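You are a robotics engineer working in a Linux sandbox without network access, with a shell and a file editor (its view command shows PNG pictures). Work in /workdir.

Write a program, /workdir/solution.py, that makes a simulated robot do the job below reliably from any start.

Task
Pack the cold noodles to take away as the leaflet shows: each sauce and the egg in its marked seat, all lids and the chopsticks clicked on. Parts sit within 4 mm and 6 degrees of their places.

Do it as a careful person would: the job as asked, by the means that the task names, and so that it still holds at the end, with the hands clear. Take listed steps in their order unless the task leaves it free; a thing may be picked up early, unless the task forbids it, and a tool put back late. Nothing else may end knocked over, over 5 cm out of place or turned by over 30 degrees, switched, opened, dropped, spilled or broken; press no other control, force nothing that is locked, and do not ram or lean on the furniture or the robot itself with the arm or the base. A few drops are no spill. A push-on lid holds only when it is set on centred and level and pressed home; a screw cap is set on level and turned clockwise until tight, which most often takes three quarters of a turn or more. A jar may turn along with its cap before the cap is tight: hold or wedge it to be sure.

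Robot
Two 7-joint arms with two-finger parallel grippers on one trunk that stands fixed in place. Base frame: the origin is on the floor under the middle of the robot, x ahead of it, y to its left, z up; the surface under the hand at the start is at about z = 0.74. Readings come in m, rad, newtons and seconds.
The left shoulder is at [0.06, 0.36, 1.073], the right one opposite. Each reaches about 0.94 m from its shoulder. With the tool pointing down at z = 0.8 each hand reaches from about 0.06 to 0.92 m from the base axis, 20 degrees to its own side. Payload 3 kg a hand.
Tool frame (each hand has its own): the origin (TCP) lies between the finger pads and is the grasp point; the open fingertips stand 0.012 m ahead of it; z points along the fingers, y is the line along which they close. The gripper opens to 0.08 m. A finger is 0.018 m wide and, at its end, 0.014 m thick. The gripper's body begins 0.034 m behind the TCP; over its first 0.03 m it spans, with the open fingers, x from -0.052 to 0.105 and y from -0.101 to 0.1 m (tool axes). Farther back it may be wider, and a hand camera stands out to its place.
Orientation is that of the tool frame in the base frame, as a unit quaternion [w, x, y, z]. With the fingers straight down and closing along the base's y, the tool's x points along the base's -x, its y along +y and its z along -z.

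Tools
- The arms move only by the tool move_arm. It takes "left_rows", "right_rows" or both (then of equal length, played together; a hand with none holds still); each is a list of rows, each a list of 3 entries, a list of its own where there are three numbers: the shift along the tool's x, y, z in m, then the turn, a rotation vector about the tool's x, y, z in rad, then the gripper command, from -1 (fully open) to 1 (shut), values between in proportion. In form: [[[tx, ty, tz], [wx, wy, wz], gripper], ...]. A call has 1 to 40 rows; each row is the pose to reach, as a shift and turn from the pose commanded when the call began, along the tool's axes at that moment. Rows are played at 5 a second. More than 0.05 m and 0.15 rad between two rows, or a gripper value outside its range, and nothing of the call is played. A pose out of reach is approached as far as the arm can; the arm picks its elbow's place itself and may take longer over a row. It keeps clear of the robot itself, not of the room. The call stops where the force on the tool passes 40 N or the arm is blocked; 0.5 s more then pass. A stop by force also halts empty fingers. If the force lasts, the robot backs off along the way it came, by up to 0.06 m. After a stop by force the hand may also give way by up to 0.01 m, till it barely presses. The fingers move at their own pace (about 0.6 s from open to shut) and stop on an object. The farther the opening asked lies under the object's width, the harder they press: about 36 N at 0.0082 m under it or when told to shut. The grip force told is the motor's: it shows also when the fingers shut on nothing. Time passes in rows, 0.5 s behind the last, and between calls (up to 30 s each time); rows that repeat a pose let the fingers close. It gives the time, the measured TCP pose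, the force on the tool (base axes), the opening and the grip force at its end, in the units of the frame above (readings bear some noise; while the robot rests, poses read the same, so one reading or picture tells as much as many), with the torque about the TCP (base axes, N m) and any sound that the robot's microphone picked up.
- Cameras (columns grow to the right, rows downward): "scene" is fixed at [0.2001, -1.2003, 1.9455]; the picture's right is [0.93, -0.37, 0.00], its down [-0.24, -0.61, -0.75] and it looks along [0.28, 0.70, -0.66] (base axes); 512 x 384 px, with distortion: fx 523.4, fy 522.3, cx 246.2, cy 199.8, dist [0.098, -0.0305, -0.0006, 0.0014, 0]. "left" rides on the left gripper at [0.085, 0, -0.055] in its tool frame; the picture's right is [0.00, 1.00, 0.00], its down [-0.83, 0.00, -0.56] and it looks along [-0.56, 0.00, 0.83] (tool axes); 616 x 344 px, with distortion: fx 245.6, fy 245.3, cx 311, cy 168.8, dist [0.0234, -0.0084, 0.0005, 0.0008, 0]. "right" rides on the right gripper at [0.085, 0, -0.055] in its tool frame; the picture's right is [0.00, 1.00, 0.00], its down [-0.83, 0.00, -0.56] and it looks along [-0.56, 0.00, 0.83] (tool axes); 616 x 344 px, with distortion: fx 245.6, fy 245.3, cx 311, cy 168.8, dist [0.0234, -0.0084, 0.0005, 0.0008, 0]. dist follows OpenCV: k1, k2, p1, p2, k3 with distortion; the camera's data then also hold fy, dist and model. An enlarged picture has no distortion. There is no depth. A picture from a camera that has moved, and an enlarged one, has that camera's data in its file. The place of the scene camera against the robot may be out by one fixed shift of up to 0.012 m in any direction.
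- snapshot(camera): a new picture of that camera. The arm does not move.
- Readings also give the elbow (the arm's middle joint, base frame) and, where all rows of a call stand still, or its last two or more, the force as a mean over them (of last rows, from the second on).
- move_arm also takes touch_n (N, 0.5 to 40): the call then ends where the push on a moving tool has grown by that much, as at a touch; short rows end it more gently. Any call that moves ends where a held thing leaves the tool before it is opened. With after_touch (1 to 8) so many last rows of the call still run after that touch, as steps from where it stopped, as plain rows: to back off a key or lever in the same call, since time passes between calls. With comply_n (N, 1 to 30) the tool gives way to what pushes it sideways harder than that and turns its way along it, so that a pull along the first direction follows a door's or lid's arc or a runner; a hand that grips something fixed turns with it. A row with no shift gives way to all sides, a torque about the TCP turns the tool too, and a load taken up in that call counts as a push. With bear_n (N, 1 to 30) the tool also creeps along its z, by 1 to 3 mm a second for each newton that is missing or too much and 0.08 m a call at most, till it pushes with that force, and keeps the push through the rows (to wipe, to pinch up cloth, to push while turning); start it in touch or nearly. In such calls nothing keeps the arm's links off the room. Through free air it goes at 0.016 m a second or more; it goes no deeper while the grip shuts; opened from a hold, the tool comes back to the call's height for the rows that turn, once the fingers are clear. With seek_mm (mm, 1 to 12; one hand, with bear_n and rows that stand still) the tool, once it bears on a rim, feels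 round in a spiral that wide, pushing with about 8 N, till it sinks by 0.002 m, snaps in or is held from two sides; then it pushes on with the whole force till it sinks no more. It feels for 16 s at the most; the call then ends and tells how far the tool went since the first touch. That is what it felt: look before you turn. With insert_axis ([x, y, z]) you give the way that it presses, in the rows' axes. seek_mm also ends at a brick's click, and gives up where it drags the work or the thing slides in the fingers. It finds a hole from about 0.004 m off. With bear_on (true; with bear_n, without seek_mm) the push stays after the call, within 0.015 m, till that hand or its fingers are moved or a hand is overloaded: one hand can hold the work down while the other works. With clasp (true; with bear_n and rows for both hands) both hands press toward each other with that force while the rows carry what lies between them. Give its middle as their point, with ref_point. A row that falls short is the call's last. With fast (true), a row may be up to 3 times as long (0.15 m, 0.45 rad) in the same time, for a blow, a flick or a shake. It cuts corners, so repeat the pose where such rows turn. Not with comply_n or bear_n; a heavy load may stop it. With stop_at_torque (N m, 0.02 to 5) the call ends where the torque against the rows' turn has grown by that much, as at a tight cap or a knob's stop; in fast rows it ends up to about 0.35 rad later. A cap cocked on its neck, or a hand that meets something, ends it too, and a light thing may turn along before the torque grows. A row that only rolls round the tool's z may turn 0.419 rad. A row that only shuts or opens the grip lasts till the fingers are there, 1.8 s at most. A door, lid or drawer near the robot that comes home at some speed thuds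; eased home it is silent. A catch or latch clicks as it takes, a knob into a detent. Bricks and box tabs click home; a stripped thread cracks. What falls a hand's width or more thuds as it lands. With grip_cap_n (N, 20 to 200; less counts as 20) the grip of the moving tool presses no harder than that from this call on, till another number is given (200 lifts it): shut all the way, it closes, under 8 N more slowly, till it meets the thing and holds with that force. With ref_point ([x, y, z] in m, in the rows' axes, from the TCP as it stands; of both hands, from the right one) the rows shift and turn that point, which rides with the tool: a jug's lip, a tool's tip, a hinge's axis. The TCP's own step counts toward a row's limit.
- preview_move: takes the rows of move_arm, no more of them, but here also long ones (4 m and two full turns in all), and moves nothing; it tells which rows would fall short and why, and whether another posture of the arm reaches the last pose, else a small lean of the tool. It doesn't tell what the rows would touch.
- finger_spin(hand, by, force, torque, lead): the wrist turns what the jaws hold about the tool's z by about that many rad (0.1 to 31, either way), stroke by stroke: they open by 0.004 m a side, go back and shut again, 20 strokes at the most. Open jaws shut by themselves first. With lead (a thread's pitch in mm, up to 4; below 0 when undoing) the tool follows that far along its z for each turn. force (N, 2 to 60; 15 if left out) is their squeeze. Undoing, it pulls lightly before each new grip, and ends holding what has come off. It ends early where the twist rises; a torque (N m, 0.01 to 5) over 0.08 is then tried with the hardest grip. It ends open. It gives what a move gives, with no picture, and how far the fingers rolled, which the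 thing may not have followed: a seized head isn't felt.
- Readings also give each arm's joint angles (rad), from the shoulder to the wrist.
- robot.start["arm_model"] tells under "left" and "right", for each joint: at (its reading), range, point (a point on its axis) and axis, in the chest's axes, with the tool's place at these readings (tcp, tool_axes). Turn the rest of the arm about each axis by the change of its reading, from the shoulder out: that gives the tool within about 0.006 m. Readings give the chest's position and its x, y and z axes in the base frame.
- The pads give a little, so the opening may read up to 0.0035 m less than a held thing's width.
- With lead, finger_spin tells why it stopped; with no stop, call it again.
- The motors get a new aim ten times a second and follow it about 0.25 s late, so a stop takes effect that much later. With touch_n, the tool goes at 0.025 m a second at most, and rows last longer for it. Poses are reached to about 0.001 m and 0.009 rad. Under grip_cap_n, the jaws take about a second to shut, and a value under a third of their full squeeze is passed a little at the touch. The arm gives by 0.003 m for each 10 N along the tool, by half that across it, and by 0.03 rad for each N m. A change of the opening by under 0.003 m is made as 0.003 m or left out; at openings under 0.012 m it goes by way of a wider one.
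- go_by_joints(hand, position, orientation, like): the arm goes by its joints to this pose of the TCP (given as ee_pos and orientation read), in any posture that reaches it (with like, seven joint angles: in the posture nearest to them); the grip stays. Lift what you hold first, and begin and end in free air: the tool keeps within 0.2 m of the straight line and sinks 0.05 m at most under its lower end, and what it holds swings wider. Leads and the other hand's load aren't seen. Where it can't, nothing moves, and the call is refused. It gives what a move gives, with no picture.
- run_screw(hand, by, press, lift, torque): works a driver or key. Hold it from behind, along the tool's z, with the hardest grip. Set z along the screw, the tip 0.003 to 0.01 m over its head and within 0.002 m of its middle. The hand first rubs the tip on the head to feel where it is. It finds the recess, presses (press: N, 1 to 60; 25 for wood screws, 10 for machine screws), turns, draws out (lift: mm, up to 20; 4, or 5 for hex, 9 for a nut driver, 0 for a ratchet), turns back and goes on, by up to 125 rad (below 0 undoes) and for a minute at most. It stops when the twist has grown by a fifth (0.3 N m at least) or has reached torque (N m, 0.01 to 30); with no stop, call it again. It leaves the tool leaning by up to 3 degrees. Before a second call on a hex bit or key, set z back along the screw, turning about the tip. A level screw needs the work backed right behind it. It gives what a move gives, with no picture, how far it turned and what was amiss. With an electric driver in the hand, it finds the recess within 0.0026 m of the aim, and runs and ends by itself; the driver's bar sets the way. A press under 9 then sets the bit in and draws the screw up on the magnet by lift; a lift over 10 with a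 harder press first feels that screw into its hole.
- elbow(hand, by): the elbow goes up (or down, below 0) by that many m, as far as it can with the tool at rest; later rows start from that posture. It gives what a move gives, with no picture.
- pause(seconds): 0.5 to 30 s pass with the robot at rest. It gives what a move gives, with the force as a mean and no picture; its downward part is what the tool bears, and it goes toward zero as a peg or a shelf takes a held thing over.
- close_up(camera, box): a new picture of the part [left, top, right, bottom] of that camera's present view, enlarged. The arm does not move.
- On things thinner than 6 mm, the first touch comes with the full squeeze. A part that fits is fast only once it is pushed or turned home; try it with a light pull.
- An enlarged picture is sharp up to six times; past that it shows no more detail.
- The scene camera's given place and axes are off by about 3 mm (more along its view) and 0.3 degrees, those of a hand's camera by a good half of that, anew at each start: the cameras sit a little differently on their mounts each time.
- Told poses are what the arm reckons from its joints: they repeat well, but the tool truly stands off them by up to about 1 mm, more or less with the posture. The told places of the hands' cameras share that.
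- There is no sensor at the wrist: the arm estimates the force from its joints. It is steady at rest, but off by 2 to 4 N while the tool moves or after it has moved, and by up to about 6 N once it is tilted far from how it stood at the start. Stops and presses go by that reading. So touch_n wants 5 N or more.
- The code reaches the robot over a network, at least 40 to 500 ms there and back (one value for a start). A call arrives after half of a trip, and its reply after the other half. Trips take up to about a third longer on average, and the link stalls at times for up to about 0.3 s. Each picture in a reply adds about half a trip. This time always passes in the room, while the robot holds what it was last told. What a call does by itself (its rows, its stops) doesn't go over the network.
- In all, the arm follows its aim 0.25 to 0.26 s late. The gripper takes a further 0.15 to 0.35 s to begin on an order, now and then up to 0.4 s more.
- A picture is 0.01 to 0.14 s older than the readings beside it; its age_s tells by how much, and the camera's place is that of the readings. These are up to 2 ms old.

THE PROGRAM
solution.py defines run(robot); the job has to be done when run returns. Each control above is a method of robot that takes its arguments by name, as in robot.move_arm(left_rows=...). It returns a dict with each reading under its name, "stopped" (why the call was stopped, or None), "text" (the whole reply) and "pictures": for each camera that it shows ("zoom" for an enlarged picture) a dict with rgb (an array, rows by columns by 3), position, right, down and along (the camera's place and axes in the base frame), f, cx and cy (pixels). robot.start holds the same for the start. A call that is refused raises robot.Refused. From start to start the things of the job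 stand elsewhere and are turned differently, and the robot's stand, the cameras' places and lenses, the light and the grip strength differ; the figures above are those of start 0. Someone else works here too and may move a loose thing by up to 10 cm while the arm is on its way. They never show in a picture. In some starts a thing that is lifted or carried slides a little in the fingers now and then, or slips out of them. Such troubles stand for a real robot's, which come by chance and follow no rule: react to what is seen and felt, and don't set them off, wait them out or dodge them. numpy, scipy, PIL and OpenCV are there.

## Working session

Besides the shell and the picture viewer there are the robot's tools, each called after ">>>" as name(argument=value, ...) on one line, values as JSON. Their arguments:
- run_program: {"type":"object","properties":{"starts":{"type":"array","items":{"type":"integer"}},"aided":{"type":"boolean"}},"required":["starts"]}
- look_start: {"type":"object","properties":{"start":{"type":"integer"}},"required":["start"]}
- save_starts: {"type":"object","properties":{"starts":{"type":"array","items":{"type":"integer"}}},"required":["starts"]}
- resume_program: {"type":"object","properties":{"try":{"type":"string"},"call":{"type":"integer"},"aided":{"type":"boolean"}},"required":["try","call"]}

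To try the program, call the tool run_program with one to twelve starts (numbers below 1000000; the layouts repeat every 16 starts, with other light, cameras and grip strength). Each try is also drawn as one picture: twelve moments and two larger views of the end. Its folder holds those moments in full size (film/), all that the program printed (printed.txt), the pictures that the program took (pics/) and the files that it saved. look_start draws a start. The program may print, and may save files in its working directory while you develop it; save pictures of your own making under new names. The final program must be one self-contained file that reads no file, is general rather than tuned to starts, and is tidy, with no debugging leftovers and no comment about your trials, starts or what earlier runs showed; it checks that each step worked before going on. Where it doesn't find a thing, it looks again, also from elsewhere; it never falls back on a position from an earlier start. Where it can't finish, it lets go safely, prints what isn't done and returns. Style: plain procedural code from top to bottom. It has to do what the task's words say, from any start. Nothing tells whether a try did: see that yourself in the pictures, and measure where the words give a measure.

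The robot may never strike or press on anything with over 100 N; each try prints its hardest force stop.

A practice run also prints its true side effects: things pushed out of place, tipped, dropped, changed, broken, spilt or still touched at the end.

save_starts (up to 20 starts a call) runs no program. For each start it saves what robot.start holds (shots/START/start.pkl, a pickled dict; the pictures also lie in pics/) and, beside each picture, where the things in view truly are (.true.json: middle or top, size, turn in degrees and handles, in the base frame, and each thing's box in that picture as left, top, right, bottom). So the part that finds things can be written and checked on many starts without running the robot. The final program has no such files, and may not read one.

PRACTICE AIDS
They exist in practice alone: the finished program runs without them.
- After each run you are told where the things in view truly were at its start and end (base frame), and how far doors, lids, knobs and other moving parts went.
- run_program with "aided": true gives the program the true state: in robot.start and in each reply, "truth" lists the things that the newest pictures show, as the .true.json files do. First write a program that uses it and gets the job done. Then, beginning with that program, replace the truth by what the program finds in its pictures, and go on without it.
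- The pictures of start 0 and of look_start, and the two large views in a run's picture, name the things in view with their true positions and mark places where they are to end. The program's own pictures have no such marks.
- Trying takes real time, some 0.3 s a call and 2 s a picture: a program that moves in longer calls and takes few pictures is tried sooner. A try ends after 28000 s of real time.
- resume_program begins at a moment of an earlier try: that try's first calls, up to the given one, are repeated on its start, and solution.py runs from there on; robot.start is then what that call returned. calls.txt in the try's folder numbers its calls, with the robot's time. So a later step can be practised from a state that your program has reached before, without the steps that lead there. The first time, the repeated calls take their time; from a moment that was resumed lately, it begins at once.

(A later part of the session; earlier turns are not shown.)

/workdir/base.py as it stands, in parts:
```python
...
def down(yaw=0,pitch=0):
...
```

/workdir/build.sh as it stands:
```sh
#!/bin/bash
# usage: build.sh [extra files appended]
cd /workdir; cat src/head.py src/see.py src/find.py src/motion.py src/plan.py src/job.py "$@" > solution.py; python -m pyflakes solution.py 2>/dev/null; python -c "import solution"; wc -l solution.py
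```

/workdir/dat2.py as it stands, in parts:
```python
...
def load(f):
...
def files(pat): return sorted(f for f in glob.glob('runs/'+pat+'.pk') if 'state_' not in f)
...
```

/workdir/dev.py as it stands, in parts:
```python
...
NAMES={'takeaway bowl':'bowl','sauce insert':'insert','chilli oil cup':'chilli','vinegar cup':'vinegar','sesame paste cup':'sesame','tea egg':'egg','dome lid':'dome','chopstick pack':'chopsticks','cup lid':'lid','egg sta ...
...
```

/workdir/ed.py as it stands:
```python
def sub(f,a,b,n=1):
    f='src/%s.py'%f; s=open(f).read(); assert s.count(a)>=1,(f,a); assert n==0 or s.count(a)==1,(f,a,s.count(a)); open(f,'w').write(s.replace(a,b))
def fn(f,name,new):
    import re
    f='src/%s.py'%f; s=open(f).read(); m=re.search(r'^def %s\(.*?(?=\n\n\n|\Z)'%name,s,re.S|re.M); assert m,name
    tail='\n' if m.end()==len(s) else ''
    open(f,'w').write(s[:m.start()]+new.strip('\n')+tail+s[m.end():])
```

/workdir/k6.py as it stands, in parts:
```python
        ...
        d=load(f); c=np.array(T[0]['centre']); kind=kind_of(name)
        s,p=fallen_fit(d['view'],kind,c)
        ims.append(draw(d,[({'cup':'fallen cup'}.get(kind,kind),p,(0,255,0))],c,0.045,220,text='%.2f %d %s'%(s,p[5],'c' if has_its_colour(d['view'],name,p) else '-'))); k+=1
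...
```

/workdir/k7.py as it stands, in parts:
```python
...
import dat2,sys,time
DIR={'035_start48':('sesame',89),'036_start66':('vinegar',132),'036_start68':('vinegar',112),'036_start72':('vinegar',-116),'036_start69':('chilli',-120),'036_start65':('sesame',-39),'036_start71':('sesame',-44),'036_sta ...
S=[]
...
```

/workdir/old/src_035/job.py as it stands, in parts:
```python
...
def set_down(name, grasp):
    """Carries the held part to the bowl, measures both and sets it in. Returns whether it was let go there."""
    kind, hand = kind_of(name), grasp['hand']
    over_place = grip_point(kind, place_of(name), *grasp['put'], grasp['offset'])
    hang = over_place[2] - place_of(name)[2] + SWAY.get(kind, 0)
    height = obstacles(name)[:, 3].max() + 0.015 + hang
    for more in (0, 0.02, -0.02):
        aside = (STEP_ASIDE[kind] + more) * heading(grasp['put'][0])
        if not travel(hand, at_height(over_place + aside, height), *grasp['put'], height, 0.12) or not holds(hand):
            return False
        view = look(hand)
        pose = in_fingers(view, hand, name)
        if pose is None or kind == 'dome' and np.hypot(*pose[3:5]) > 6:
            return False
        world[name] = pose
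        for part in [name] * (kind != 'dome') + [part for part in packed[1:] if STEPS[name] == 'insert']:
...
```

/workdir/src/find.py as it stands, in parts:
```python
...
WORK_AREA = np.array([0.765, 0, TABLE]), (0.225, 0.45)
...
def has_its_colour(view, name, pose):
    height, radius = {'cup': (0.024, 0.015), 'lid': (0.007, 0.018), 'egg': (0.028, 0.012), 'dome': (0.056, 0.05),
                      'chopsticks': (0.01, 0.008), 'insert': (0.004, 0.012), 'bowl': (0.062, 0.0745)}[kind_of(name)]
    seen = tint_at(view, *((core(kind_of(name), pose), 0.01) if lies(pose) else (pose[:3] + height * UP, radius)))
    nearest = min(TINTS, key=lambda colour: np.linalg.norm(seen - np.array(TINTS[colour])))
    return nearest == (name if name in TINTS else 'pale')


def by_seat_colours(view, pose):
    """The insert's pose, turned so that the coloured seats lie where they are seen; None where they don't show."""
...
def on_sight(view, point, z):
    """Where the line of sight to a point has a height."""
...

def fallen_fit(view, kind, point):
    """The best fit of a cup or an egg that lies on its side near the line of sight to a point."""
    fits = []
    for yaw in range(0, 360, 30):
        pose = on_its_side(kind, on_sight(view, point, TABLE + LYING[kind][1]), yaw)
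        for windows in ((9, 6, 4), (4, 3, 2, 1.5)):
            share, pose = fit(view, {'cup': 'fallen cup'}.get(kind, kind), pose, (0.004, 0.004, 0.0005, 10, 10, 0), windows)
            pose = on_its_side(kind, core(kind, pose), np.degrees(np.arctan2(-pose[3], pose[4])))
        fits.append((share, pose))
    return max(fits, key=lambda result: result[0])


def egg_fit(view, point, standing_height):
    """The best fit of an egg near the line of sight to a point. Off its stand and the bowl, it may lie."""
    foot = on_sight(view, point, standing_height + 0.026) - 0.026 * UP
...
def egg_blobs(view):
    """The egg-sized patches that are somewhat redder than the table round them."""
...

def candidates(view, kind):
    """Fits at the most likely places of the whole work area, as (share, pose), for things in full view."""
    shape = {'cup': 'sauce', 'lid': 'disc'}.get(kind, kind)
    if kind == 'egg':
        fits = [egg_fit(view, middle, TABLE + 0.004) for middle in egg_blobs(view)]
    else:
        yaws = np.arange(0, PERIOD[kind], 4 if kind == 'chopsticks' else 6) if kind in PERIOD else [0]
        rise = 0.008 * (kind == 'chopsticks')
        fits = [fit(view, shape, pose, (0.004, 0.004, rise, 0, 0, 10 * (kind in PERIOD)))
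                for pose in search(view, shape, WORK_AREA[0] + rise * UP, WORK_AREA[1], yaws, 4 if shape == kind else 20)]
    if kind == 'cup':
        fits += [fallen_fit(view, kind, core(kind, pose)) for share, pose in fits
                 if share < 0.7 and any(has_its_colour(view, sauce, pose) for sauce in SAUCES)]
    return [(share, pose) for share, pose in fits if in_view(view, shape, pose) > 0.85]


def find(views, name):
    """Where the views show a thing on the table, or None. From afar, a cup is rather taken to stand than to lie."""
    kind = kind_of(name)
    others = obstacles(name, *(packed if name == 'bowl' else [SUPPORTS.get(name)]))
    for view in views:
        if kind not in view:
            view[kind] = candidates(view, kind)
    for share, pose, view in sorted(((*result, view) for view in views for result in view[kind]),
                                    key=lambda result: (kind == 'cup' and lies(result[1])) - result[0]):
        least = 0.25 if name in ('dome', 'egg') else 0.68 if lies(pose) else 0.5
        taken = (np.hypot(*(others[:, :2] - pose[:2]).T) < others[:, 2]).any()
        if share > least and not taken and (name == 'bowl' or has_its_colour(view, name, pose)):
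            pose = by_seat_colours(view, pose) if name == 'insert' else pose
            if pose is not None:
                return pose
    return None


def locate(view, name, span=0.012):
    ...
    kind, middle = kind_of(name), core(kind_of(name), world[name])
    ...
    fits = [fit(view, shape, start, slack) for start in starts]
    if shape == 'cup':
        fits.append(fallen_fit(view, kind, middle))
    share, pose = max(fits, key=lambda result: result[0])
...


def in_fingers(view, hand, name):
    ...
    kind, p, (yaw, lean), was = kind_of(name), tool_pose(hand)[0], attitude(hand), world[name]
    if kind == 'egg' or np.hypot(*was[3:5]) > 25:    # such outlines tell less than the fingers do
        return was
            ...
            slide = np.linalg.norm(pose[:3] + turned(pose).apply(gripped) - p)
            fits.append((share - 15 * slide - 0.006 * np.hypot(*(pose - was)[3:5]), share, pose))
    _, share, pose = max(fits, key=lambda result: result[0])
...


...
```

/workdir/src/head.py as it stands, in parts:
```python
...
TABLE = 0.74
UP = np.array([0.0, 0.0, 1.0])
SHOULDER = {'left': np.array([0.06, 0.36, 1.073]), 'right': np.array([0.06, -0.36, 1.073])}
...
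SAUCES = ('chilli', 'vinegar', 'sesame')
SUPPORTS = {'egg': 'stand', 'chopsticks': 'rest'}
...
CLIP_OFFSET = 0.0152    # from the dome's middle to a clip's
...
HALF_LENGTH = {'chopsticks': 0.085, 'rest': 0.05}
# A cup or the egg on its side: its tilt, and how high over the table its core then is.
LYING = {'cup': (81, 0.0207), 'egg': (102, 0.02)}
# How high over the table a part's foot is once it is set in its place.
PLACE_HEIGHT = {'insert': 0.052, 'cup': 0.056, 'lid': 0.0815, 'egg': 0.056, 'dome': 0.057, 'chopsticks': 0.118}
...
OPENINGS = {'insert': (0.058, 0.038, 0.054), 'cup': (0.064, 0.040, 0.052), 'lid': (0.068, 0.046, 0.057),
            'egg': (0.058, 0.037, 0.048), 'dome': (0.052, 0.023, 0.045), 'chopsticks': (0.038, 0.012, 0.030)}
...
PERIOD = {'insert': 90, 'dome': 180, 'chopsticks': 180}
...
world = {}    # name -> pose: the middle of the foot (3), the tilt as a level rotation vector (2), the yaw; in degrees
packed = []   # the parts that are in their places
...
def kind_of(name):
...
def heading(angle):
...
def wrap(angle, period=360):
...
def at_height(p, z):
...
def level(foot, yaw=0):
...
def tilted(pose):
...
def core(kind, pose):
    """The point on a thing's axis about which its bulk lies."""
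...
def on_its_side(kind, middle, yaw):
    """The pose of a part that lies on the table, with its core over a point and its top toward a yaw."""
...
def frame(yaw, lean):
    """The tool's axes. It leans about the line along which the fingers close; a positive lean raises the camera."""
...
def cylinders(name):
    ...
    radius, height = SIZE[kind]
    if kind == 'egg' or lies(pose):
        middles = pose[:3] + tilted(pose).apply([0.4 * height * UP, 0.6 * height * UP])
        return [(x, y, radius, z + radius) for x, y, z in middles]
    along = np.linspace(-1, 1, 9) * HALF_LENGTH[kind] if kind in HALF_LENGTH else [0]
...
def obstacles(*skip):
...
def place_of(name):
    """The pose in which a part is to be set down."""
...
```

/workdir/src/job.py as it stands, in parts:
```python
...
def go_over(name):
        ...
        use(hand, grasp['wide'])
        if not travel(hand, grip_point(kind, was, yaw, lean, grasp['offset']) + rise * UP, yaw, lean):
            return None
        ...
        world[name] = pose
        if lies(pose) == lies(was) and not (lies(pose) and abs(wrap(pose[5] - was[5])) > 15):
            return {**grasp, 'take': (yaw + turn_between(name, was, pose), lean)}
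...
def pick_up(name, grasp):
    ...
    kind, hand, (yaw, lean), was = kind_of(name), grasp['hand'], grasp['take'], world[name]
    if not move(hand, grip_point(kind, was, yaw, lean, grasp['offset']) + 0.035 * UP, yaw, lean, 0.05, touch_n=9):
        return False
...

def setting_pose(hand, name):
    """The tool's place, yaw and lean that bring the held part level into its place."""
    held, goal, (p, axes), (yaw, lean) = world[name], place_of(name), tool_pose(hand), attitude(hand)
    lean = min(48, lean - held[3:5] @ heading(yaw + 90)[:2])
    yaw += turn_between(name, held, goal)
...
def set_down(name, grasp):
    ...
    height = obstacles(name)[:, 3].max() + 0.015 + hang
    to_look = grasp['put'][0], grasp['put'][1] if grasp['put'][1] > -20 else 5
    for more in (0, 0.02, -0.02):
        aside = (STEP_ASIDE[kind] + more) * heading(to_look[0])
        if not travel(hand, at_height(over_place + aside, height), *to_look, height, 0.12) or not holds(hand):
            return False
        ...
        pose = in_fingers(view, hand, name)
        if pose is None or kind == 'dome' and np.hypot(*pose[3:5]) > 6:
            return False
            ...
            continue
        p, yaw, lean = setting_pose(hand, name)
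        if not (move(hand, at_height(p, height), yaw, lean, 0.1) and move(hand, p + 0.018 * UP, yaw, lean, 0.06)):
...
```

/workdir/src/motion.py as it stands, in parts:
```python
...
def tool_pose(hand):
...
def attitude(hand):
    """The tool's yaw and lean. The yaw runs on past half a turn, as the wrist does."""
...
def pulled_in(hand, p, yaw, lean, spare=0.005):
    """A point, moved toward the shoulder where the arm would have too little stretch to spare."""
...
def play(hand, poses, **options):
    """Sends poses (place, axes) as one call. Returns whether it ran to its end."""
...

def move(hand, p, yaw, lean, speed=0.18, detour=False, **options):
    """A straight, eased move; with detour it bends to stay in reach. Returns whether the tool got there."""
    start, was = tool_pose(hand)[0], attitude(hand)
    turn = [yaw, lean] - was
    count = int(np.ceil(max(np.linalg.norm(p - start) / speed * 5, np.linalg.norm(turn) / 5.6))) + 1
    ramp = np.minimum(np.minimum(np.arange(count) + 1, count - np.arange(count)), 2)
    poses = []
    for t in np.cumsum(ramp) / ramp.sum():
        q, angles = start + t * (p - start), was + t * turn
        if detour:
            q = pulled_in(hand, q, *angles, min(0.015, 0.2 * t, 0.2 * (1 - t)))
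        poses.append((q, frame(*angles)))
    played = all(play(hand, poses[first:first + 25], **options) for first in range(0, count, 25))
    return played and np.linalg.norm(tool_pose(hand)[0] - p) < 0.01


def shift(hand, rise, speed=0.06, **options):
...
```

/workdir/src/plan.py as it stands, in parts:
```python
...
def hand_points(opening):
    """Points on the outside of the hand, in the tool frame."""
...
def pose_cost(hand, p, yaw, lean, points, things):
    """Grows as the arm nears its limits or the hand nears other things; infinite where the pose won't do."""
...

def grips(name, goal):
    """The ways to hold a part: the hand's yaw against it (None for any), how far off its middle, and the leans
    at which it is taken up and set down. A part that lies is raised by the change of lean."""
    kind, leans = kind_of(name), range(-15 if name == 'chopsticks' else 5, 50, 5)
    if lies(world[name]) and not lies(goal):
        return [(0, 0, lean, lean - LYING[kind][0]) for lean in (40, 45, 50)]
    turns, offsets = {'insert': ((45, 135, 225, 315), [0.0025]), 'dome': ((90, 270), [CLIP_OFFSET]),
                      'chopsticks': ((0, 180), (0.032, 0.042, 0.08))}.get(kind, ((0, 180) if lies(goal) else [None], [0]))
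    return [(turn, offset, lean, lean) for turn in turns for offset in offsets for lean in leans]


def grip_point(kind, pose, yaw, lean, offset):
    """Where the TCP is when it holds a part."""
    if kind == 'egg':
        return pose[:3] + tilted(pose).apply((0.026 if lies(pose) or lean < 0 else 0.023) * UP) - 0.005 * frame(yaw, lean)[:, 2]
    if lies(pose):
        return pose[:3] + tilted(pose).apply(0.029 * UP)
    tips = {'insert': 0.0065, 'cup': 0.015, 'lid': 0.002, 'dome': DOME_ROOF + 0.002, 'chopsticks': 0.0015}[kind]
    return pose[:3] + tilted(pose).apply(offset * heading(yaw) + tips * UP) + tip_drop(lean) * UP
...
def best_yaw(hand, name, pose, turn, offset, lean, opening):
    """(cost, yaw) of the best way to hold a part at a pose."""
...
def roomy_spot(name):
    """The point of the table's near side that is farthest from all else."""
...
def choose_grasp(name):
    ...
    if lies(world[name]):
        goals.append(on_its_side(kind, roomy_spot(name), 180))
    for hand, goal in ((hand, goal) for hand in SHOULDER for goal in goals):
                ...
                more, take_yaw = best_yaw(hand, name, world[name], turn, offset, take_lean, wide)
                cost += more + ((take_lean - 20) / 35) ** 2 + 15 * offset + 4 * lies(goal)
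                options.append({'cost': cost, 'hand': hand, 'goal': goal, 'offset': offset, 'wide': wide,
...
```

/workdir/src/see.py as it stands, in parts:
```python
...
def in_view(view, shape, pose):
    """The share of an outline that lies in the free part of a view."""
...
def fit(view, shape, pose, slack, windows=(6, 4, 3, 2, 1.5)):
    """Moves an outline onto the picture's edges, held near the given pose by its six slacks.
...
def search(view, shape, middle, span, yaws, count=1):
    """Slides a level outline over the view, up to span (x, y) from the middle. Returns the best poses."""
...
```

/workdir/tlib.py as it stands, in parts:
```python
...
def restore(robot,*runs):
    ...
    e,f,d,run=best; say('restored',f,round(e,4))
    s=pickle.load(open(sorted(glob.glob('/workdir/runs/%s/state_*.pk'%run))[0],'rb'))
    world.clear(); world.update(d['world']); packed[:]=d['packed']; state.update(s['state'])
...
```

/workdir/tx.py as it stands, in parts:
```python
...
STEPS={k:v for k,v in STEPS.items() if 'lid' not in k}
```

```bash
cd /workdir && cat > k9.py <<'E'
# costs of putting the raised part into its seat
from dat2 import *
import dat2
for run in ('035_start48','035_start51','035_start46'):
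  for name in ('sesame','egg'):
    for f in sorted(glob.glob('runs/%s/state_*.pk'%run)):
        s=pickle.load(open(f,'rb'))
        if len(s['packed'])==list(STEPS).index(name): break
    else: continue
    world.clear(); world.update(s['world']); packed[:]=s['packed']
    for lean in ((-31,-36,-41,51,56) if name!='egg' else (-34,-39,-52,-57,54,72)):
        print(run,name,lean,[(h,)+tuple(np.round(best_yaw(h,name,place_of(name),None,0,lean,OPENINGS[kind_of(name)][2]),1).tolist()) for h in SHOULDER])
E
python k9.py
```

```text
035_start48 sesame -31 [('left', 0.3, -142.0), ('right', 0.3, -2.0)]
035_start48 sesame -36 [('left', 0.4, 18.0), ('right', 0.3, -2.0)]
035_start48 sesame -41 [('left', 0.9, 22.0), ('right', 0.3, -2.0)]
035_start48 sesame 51 [('left', 0.9, -142.0), ('right', 0.3, 166.0)]
035_start48 sesame 56 [('left', 6.3, -182.0), ('right', 0.3, 162.0)]
035_start51 sesame -31 [('left', 0.3, 14.0), ('right', 0.3, 2.0)]
035_start51 sesame -36 [('left', 0.4, 14.0), ('right', 0.3, -2.0)]
035_start51 sesame -41 [('left', 0.5, 18.0), ('right', 0.3, -2.0)]
035_start51 sesame 51 [('left', 0.7, -150.0), ('right', 0.3, 170.0)]
035_start51 sesame 56 [('left', 6.3, -178.0), ('right', 0.3, 162.0)]
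035_start51 egg -34 [('left', 1.8, 46.0), ('right', 1.9, 46.0)]
035_start51 egg -39 [('left', 2.0, 46.0), ('right', 3.6, -46.0)]
035_start51 egg -52 [('left', 2.3, 46.0), ('right', 7.6, 46.0)]
035_start51 egg -57 [('left', inf, -270.0), ('right', 7.5, 46.0)]
035_start51 egg 54 [('left', 1.9, -134.0), ('right', 8.1, -134.0)]
035_start51 egg 72 [('left', 1.2, -134.0), ('right', 7.4, -134.0)]
035_start46 sesame -31 [('left', 0.3, -146.0), ('right', 0.3, -2.0)]
035_start46 sesame -36 [('left', 0.4, -142.0), ('right', 0.3, -2.0)]
035_start46 sesame -41 [('left', 0.8, -142.0), ('right', 0.3, -2.0)]
035_start46 sesame 51 [('left', 0.8, -142.0), ('right', 0.3, 166.0)]
035_start46 sesame 56 [('left', 6.3, -182.0), ('right', 0.3, 158.0)]
035_start46 egg -34 [('left', 2.2, 46.0), ('right', 3.5, -46.0)]
035_start46 egg -39 [('left', 2.5, 46.0), ('right', 3.9, -46.0)]
035_start46 egg -52 [('left', inf, -270.0), ('right', 7.8, 46.0)]
035_start46 egg -57 [('left', inf, -270.0), ('right', 7.7, 46.0)]
035_start46 egg 54 [('left', 2.1, -134.0), ('right', 8.2, -134.0)]
035_start46 egg 72 [('left', 1.3, -134.0), ('right', 7.5, -134.0)]
```

```bash
cd /workdir && cat > k10.py <<'E'
from dat2 import *
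import dat2,collections
rng=np.random.default_rng(0)
runs=['035_start%d'%s for s in (43,44,46,47,49,51,55,58,61,50,52)]+['031_start%d'%s for s in (32,37,38,40,41)]
C=collections.Counter()
def tcp(kind,pose,yaw,lean,up,along):
    return pose[:3]+tilted(pose).apply(along*UP)-up*frame(yaw,lean)[:,2]
for run in runs:
  for f in sorted(glob.glob('runs/%s/state_*.pk'%run)):
    s=pickle.load(open(f,'rb')); name=list(STEPS)[len(s['packed'])]; kind=kind_of(name)
    if kind not in LYING: continue
    for rep in range(12 if kind=='cup' else 25):
        world.clear(); world.update({k:v.copy() for k,v in s['world'].items()}); packed[:]=s['packed']
        T=obstacles(name)
        while True:
            spot=at_height(world[name],TABLE)+(rng.uniform(.05,.08) if kind=='egg' else rng.uniform(0,.03))*heading(rng.uniform(0,360))
            if (np.hypot(*(T[:,:2]-spot[:2]).T)-T[:,2]).min()>.022: break
        pose=world[name]=on_its_side(kind,spot,rng.uniform(0,360))
        things=obstacles(name)
        def ok(turns,leans,up,along,wide):
            pts=hand_points(wide)
            return min(pose_cost(h,tcp(kind,pose,y,l,up,along),y,l,pts,things) for h in SHOULDER for t in turns for y in pose[5]+t+np.array([-720,-360,0,360]) for l in leans)<7
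        a=.029 if kind=='cup' else .026; w=OPENINGS[kind][0]; u=0 if kind=='cup' else .005
        C[kind,'n']+=1
        C[kind,'a now']+=ok((0,180),range(5,50,5),u,a,w)
        C[kind,'b neg']+=ok((0,180),range(-30,55,5),u,a,w)
        C[kind,'c up7']+=ok((0,180),range(-30,55,5),.007,a,w)
        C[kind,'d narrow']+=ok((0,180),range(-30,55,5),.007,a,w-.008)
        C[kind,'e skew']+=ok((0,180,-12,12,168,192),range(-30,55,5),.007,a,w-.008)
        C[kind,'f 90']+=ok((0,90,180,270),range(-30,55,5),.007,a,w-.008)
for k in sorted(C): print(k,round(C[k]/C[k[0],'n'],2))
E
time python k10.py
```

```text
('cup', 'a now') 0.85
('cup', 'b neg') 0.86
('cup', 'c up7') 0.9
('cup', 'd narrow') 0.9
('cup', 'e skew') 0.94
('cup', 'f 90') 0.98
('cup', 'n') 1.0
('egg', 'a now') 0.48
('egg', 'b neg') 0.49
('egg', 'c up7') 0.5
('egg', 'd narrow') 0.53
('egg', 'e skew') 0.68
('egg', 'f 90') 0.7
('egg', 'n') 1.0
real	2m4.664s
user	2m4.701s
sys	0m0.044s
```

```bash
cd /workdir && python - <<'E'
from ed import *
sub('head',"""# A cup or the egg on its side: its tilt, and how high over the table its core then is.
LYING = {'cup': (81, 0.0207), 'egg': (102, 0.02)}
""","""# The tilts at which a cup or the egg comes to rest on its side, and how high its core then is.
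LYING_TILTS = {'cup': (81,), 'egg': (84, 102)}
LYING_CORE = TABLE + 0.0203
""")
fn('head','lies','''
def tilt_of(pose):
    return np.hypot(*pose[3:5])


def lies(pose):
    return tilt_of(pose) > 45
''')
fn('head','on_its_side','''
def on_its_side(kind, middle, yaw, tilt):
    """The pose of a part that lies on the table, with its core over a point and its top toward a yaw."""
    pose = np.array([0, 0, 0, *(tilt * heading(yaw + 90)[:2]), yaw])
    return pose + level(at_height(middle, LYING_CORE) - core(kind, pose))
''')
fn('find','fallen_fit','''
def fallen_fit(view, kind, point):
    """The best fit of a cup or an egg that lies on its side near the line of sight to a point."""
    shape, middle, fits = {'cup': 'fallen cup'}.get(kind, kind), on_sight(view, point, LYING_CORE), []
    for tilt in LYING_TILTS[kind]:
        for yaw in range(0, 360, 10 if kind == 'cup' else 20):
            pose = on_its_side(kind, middle + 0.004 * heading(12 * yaw), yaw, tilt)
            for windows in ((16, 12, 9), (6, 4, 2, 1.5)):
                share, pose = fit(view, shape, pose, (0.004, 0.004, 0.0005, 10, 10, 0), windows)
                pose = on_its_side(kind, core(kind, pose), np.degrees(np.arctan2(-pose[3], pose[4])), tilt)
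            share, _ = fit(view, shape, pose, (0.001, 0.001, 0.0003, 0.3, 0.3, 0), (2, 1.5))
            fits.append((share, pose))
    return max(fits, key=lambda result: result[0])
''')
fn('find','candidates','''
def candidates(view, kind):
    """Fits at the most likely places of the whole work area, as (share, pose), for things in full view."""
    shape = {'cup': 'sauce', 'lid': 'disc'}.get(kind, kind)
    if kind == 'egg':
        fits = [egg_fit(view, middle, TABLE + 0.004) for middle in egg_blobs(view)]
    elif kind == 'fallen cup':
        fits = [fallen_fit(view, 'cup', core('cup', pose)) for _, pose in view['cup']
                if any(has_its_colour(view, sauce, pose) for sauce in SAUCES)]
    else:
        yaws = np.arange(0, PERIOD[kind], 4 if kind == 'chopsticks' else 6) if kind in PERIOD else [0]
        rise = 0.008 * (kind == 'chopsticks')
        fits = [fit(view, shape, pose, (0.004, 0.004, rise, 0, 0, 10 * (kind in PERIOD)))
                for pose in search(view, shape, WORK_AREA[0] + rise * UP, WORK_AREA[1], yaws, 4 if shape == kind else 20)]
    return [(share, pose) for share, pose in fits if in_view(view, shape, pose) > 0.85]
''')
fn('find','find','''
def find(views, name, kind):
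    """Where the views show a thing on the table, or None."""
    others = obstacles(name, *(packed if name == 'bowl' else [SUPPORTS.get(name)]))
    for view in views:
        if kind not in view:
            view[kind] = candidates(view, kind)
    for share, pose, view in sorted(((*result, view) for view in views for result in view[kind]),
                                    key=lambda result: -result[0]):
        clear = (np.hypot(*(others[:, :2] - pose[:2]).T) > others[:, 2]).all()
        plain = share > {'dome': 0.25, 'egg': 0.25, 'fallen cup': 0.65}.get(kind, 0.5)
        if clear and plain and (name == 'bowl' or has_its_colour(view, name, pose)):
            pose = by_seat_colours(view, pose) if name == 'insert' else pose
            if pose is not None:
                return pose
    return find(views, name, 'fallen cup') if kind == 'cup' and len(views) > 1 else None
''')
sub('job',"find(views, name)","find(views, name, kind_of(name))")
sub('find',"(core(kind_of(name), pose), 0.01) if lies(pose)","(core(kind_of(name), pose), 0.015) if lies(pose)")
sub('find',"""    if shape == 'cup':
        fits.append(""","""    if shape == 'cup' and max(share for share, _ in fits) < 0.5:
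        fits.append(""")
sub('find',"np.hypot(*was[3:5]) > 25","tilt_of(was) > 25")
sub('find',"np.hypot(*(pose - was)[3:5])","tilt_of(pose - was)")
sub('job',"np.hypot(*pose[3:5]) > 6","tilt_of(pose) > 6")
fn('plan','grips','''
def grips(name, goal):
    """The ways to hold a part: the hand's yaw against it (None for any), how far off its middle, and the leans
    at which it is taken up and set down. A part that lies is raised by the change of lean."""
    kind, leans, tilt = kind_of(name), range(-15 if name == 'chopsticks' else 5, 50, 5), tilt_of(world[name])
    if lies(world[name]) and not lies(goal):
        return [(0, 0.003, lean, lean - tilt) for lean in (45, 50)] + [(180, 0.003, lean, lean + tilt) for lean in (-25, -30)]
    turns, offsets = {'insert': ((45, 135, 225, 315), [0.0025]), 'dome': ((90, 270), [CLIP_OFFSET]),
                      'chopsticks': ((0, 180), (0.032, 0.042, 0.08))}.get(kind, ((0, 180) if lies(goal) else [None], [0]))
    return [(turn, offset, lean, lean) for turn in turns for offset in offsets for lean in leans]


def to_look(yaw, lean):
    """The attitude in which to look before a grip or a setting down; too low a camera shows little."""
    return yaw, lean if lean > -20 else 5
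''')
sub('plan',"""    if kind == 'egg':
        return pose[:3] + tilted(pose).apply((0.026 if lies(pose) or lean < 0 else 0.023) * UP) - 0.005 * frame(yaw, lean)[:, 2]
    if lies(pose):
        return pose[:3] + tilted(pose).apply(0.029 * UP)
""","""    if kind == 'egg' or lies(pose):
        return pose[:3] + tilted(pose).apply((0.023 + offset) * UP) - 0.005 * frame(yaw, lean)[:, 2]
""")
sub('plan',"roomy_spot(name), 180))","roomy_spot(name), 180, tilt_of(world[name])))")
sub('plan',"((take_lean - 20) / 35) ** 2","min(1, ((take_lean - 20) / 35) ** 2)")
sub('job',"grasp['offset']) + rise * UP, yaw, lean):","grasp['offset']) + rise * UP, *to_look(yaw, lean)):")
sub('job',"""    if not move(hand, grip_point(kind, was, yaw, lean, grasp['offset']) + 0.035 * UP, yaw, lean, 0.05, touch_n=9):""",
"""    if not move(hand, grip_point(kind, was, yaw, lean, grasp['offset']) + 0.035 * UP, *to_look(yaw, lean), 0.05, touch_n=9):""")
sub('job',"""    to_look = grasp['put'][0], grasp['put'][1] if grasp['put'][1] > -20 else 5
""","")
sub('job',"heading(to_look[0])","heading(grasp['put'][0])")
sub('job',"*to_look, height","*to_look(*grasp['put']), height")
sub('job',"def setting_pose(hand, name):","def setting_pose(hand, name, most_lean):")
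sub('job',"min(48, lean","min(most_lean, lean")
sub('job',"= setting_pose(hand, name)","= setting_pose(hand, name, max(48, grasp['put'][1]))")
sub('job',"if lies(pose) == lies(was) and not (lies(pose) and abs(wrap(pose[5] - was[5])) > 15):","if not (lies(pose) or lies(was)) or tilt_of(pose - was) < 15:")
fn('motion','move','''
def move(hand, p, yaw, lean, speed=0.18, detour=False, **options):
    """A straight, eased move; with detour it bends to stay in reach. Returns whether the tool got there."""
    (start, axes), was = tool_pose(hand), attitude(hand)
    turn, askew = [yaw, lean] - was, Rotation.from_matrix(frame(*was).T @ axes).as_rotvec(degrees=True)
    count = int(np.ceil(max(np.linalg.norm(p - start) / speed * 5, np.linalg.norm([*turn, *askew]) / 5.6))) + 1
    ramp = np.minimum(np.minimum(np.arange(count) + 1, count - np.arange(count)), 2)
    poses = []
    for t in np.cumsum(ramp) / ramp.sum():
        q, angles = start + t * (p - start), was + t * turn
        if detour:
            q = pulled_in(hand, q, *angles, min(0.015, 0.2 * t, 0.2 * (1 - t)))
        poses.append((q, frame(*angles) @ Rotation.from_rotvec((1 - t) * askew, degrees=True).as_matrix()))
    played = all(play(hand, poses[first:first + 25], **options) for first in range(0, count, 25))
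    return played and np.linalg.norm(tool_pose(hand)[0] - p) < 0.01
''')
E
sed -i 's/on_its_side(kind,spot,rng.uniform(0,360))/on_its_side(kind,spot,rng.uniform(0,360),LYING_TILTS[kind][0])/' tx.py
./build.sh dev.py tx.py
cat > k11.py <<'E'
from dat2 import *
for f in files('036_start*/*'):
    d=pickle.load(open(f,'rb'))
    T=[t for t in d['truth'] if NAMES.get(t['name'])=='egg' and t['tilt']>45]
    if not T or d['held']: continue
    if d['tag']=='survey' and int(f.split('/')[-1][:3])%3: continue
    d=load(f); c=np.array(T[0]['centre']); s,p=fallen_fit(d['view'],'egg',c+[.004,-.003,0])
    print(f[14:26],T[0]['tilt'],'%.2f'%s,int(tilt_of(p)),int(p[5]),((p[:3]+tilted(p).apply(.0265*UP)-c)*1000).round(1),has_its_colour(d['view'],'egg',p))
E
python k11.py
```

```text
1138 solution.py
64/024_surve 84 0.81 102 23 [ 1.9  0.8 -0.2] True
64/027_surve 84 0.65 102 22 [ 2.1  0.8 -0.2] True
64/030_surve 84 0.81 84 -165 [-3.2 -0.6  0.5] True
64/032_go_ov 84 0.83 84 -160 [1.5 0.8 0.5] True
64/033_surve 84 0.78 84 -168 [-3.3 -0.4  0.5] True
64/034_go_ov 84 0.83 83 -161 [1.6 1.  0.5] True
64/036_go_ov 84 0.81 84 -160 [0.9 1.1 0.5] True
64/038_go_ov 84 0.81 84 -160 [1.1 1.1 0.5] True
64/039_surve 84 0.69 83 -166 [-2.4 -0.6  0.5] True
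64/041_go_ov 84 0.71 83 -161 [0.9 0.4 0.5] True
64/042_pick_ 84 0.62 84 -157 [0.4 0.3 0.5] True
64/048_surve 84 0.59 102 22 [ 2.4  0.6 -0.2] True
69/021_surve 84 0.73 102 -128 [-2.1 -0.9 -0.2] True
69/022_go_ov 84 0.73 84 -150 [1.1 0.8 0.5] True
69/023_pick_ 84 0.75 84 -152 [0.9 1.3 0.5] True
70/021_surve 102 0.70 84 156 [-2.9 -0.9  1.5] False
70/022_go_ov 102 0.87 84 138 [ 1.1 -2.4  1.5] True
70/023_go_ov 102 0.88 84 136 [ 1.  -1.2  1.5] True
70/024_pick_ 102 0.71 84 140 [ 0.7 -1.3  1.5] True
70/027_surve 102 0.90 102 175 [-1.2 -0.4  0.8] True
70/029_go_ov 102 0.62 102 174 [-0.7 -1.9  0.8] True
70/030_surve 102 0.77 84 -171 [-3.2 -2.4  1.5] False
70/033_surve 102 0.63 84 -165 [-3.3 -5.7  1.5] False
72/024_surve 84 0.62 102 21 [ 3.3 -1.7 -0.2] True
72/027_surve 84 0.56 84 -178 [ 1.7 -3.5  0.5] True
72/028_go_ov 84 0.79 84 -156 [2.2 0.1 0.5] True
72/029_go_ov 84 0.67 83 -159 [3.4 0.5 0.5] True
72/030_surve 84 0.62 102 0 [ 6.1 -4.9 -0.2] True
72/031_go_ov 84 0.69 84 -158 [2.4 0.6 0.5] True
72/033_go_ov 84 0.73 84 -155 [2.5 0.5 0.5] True
72/036_surve 84 0.61 102 -163 [-2.  -2.3 -0.2] True
72/039_surve 84 0.58 84 -166 [ 0.4 -2.2  0.5] True
72/040_go_ov 84 0.77 84 -158 [2.1 0.4 0.5] True
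```

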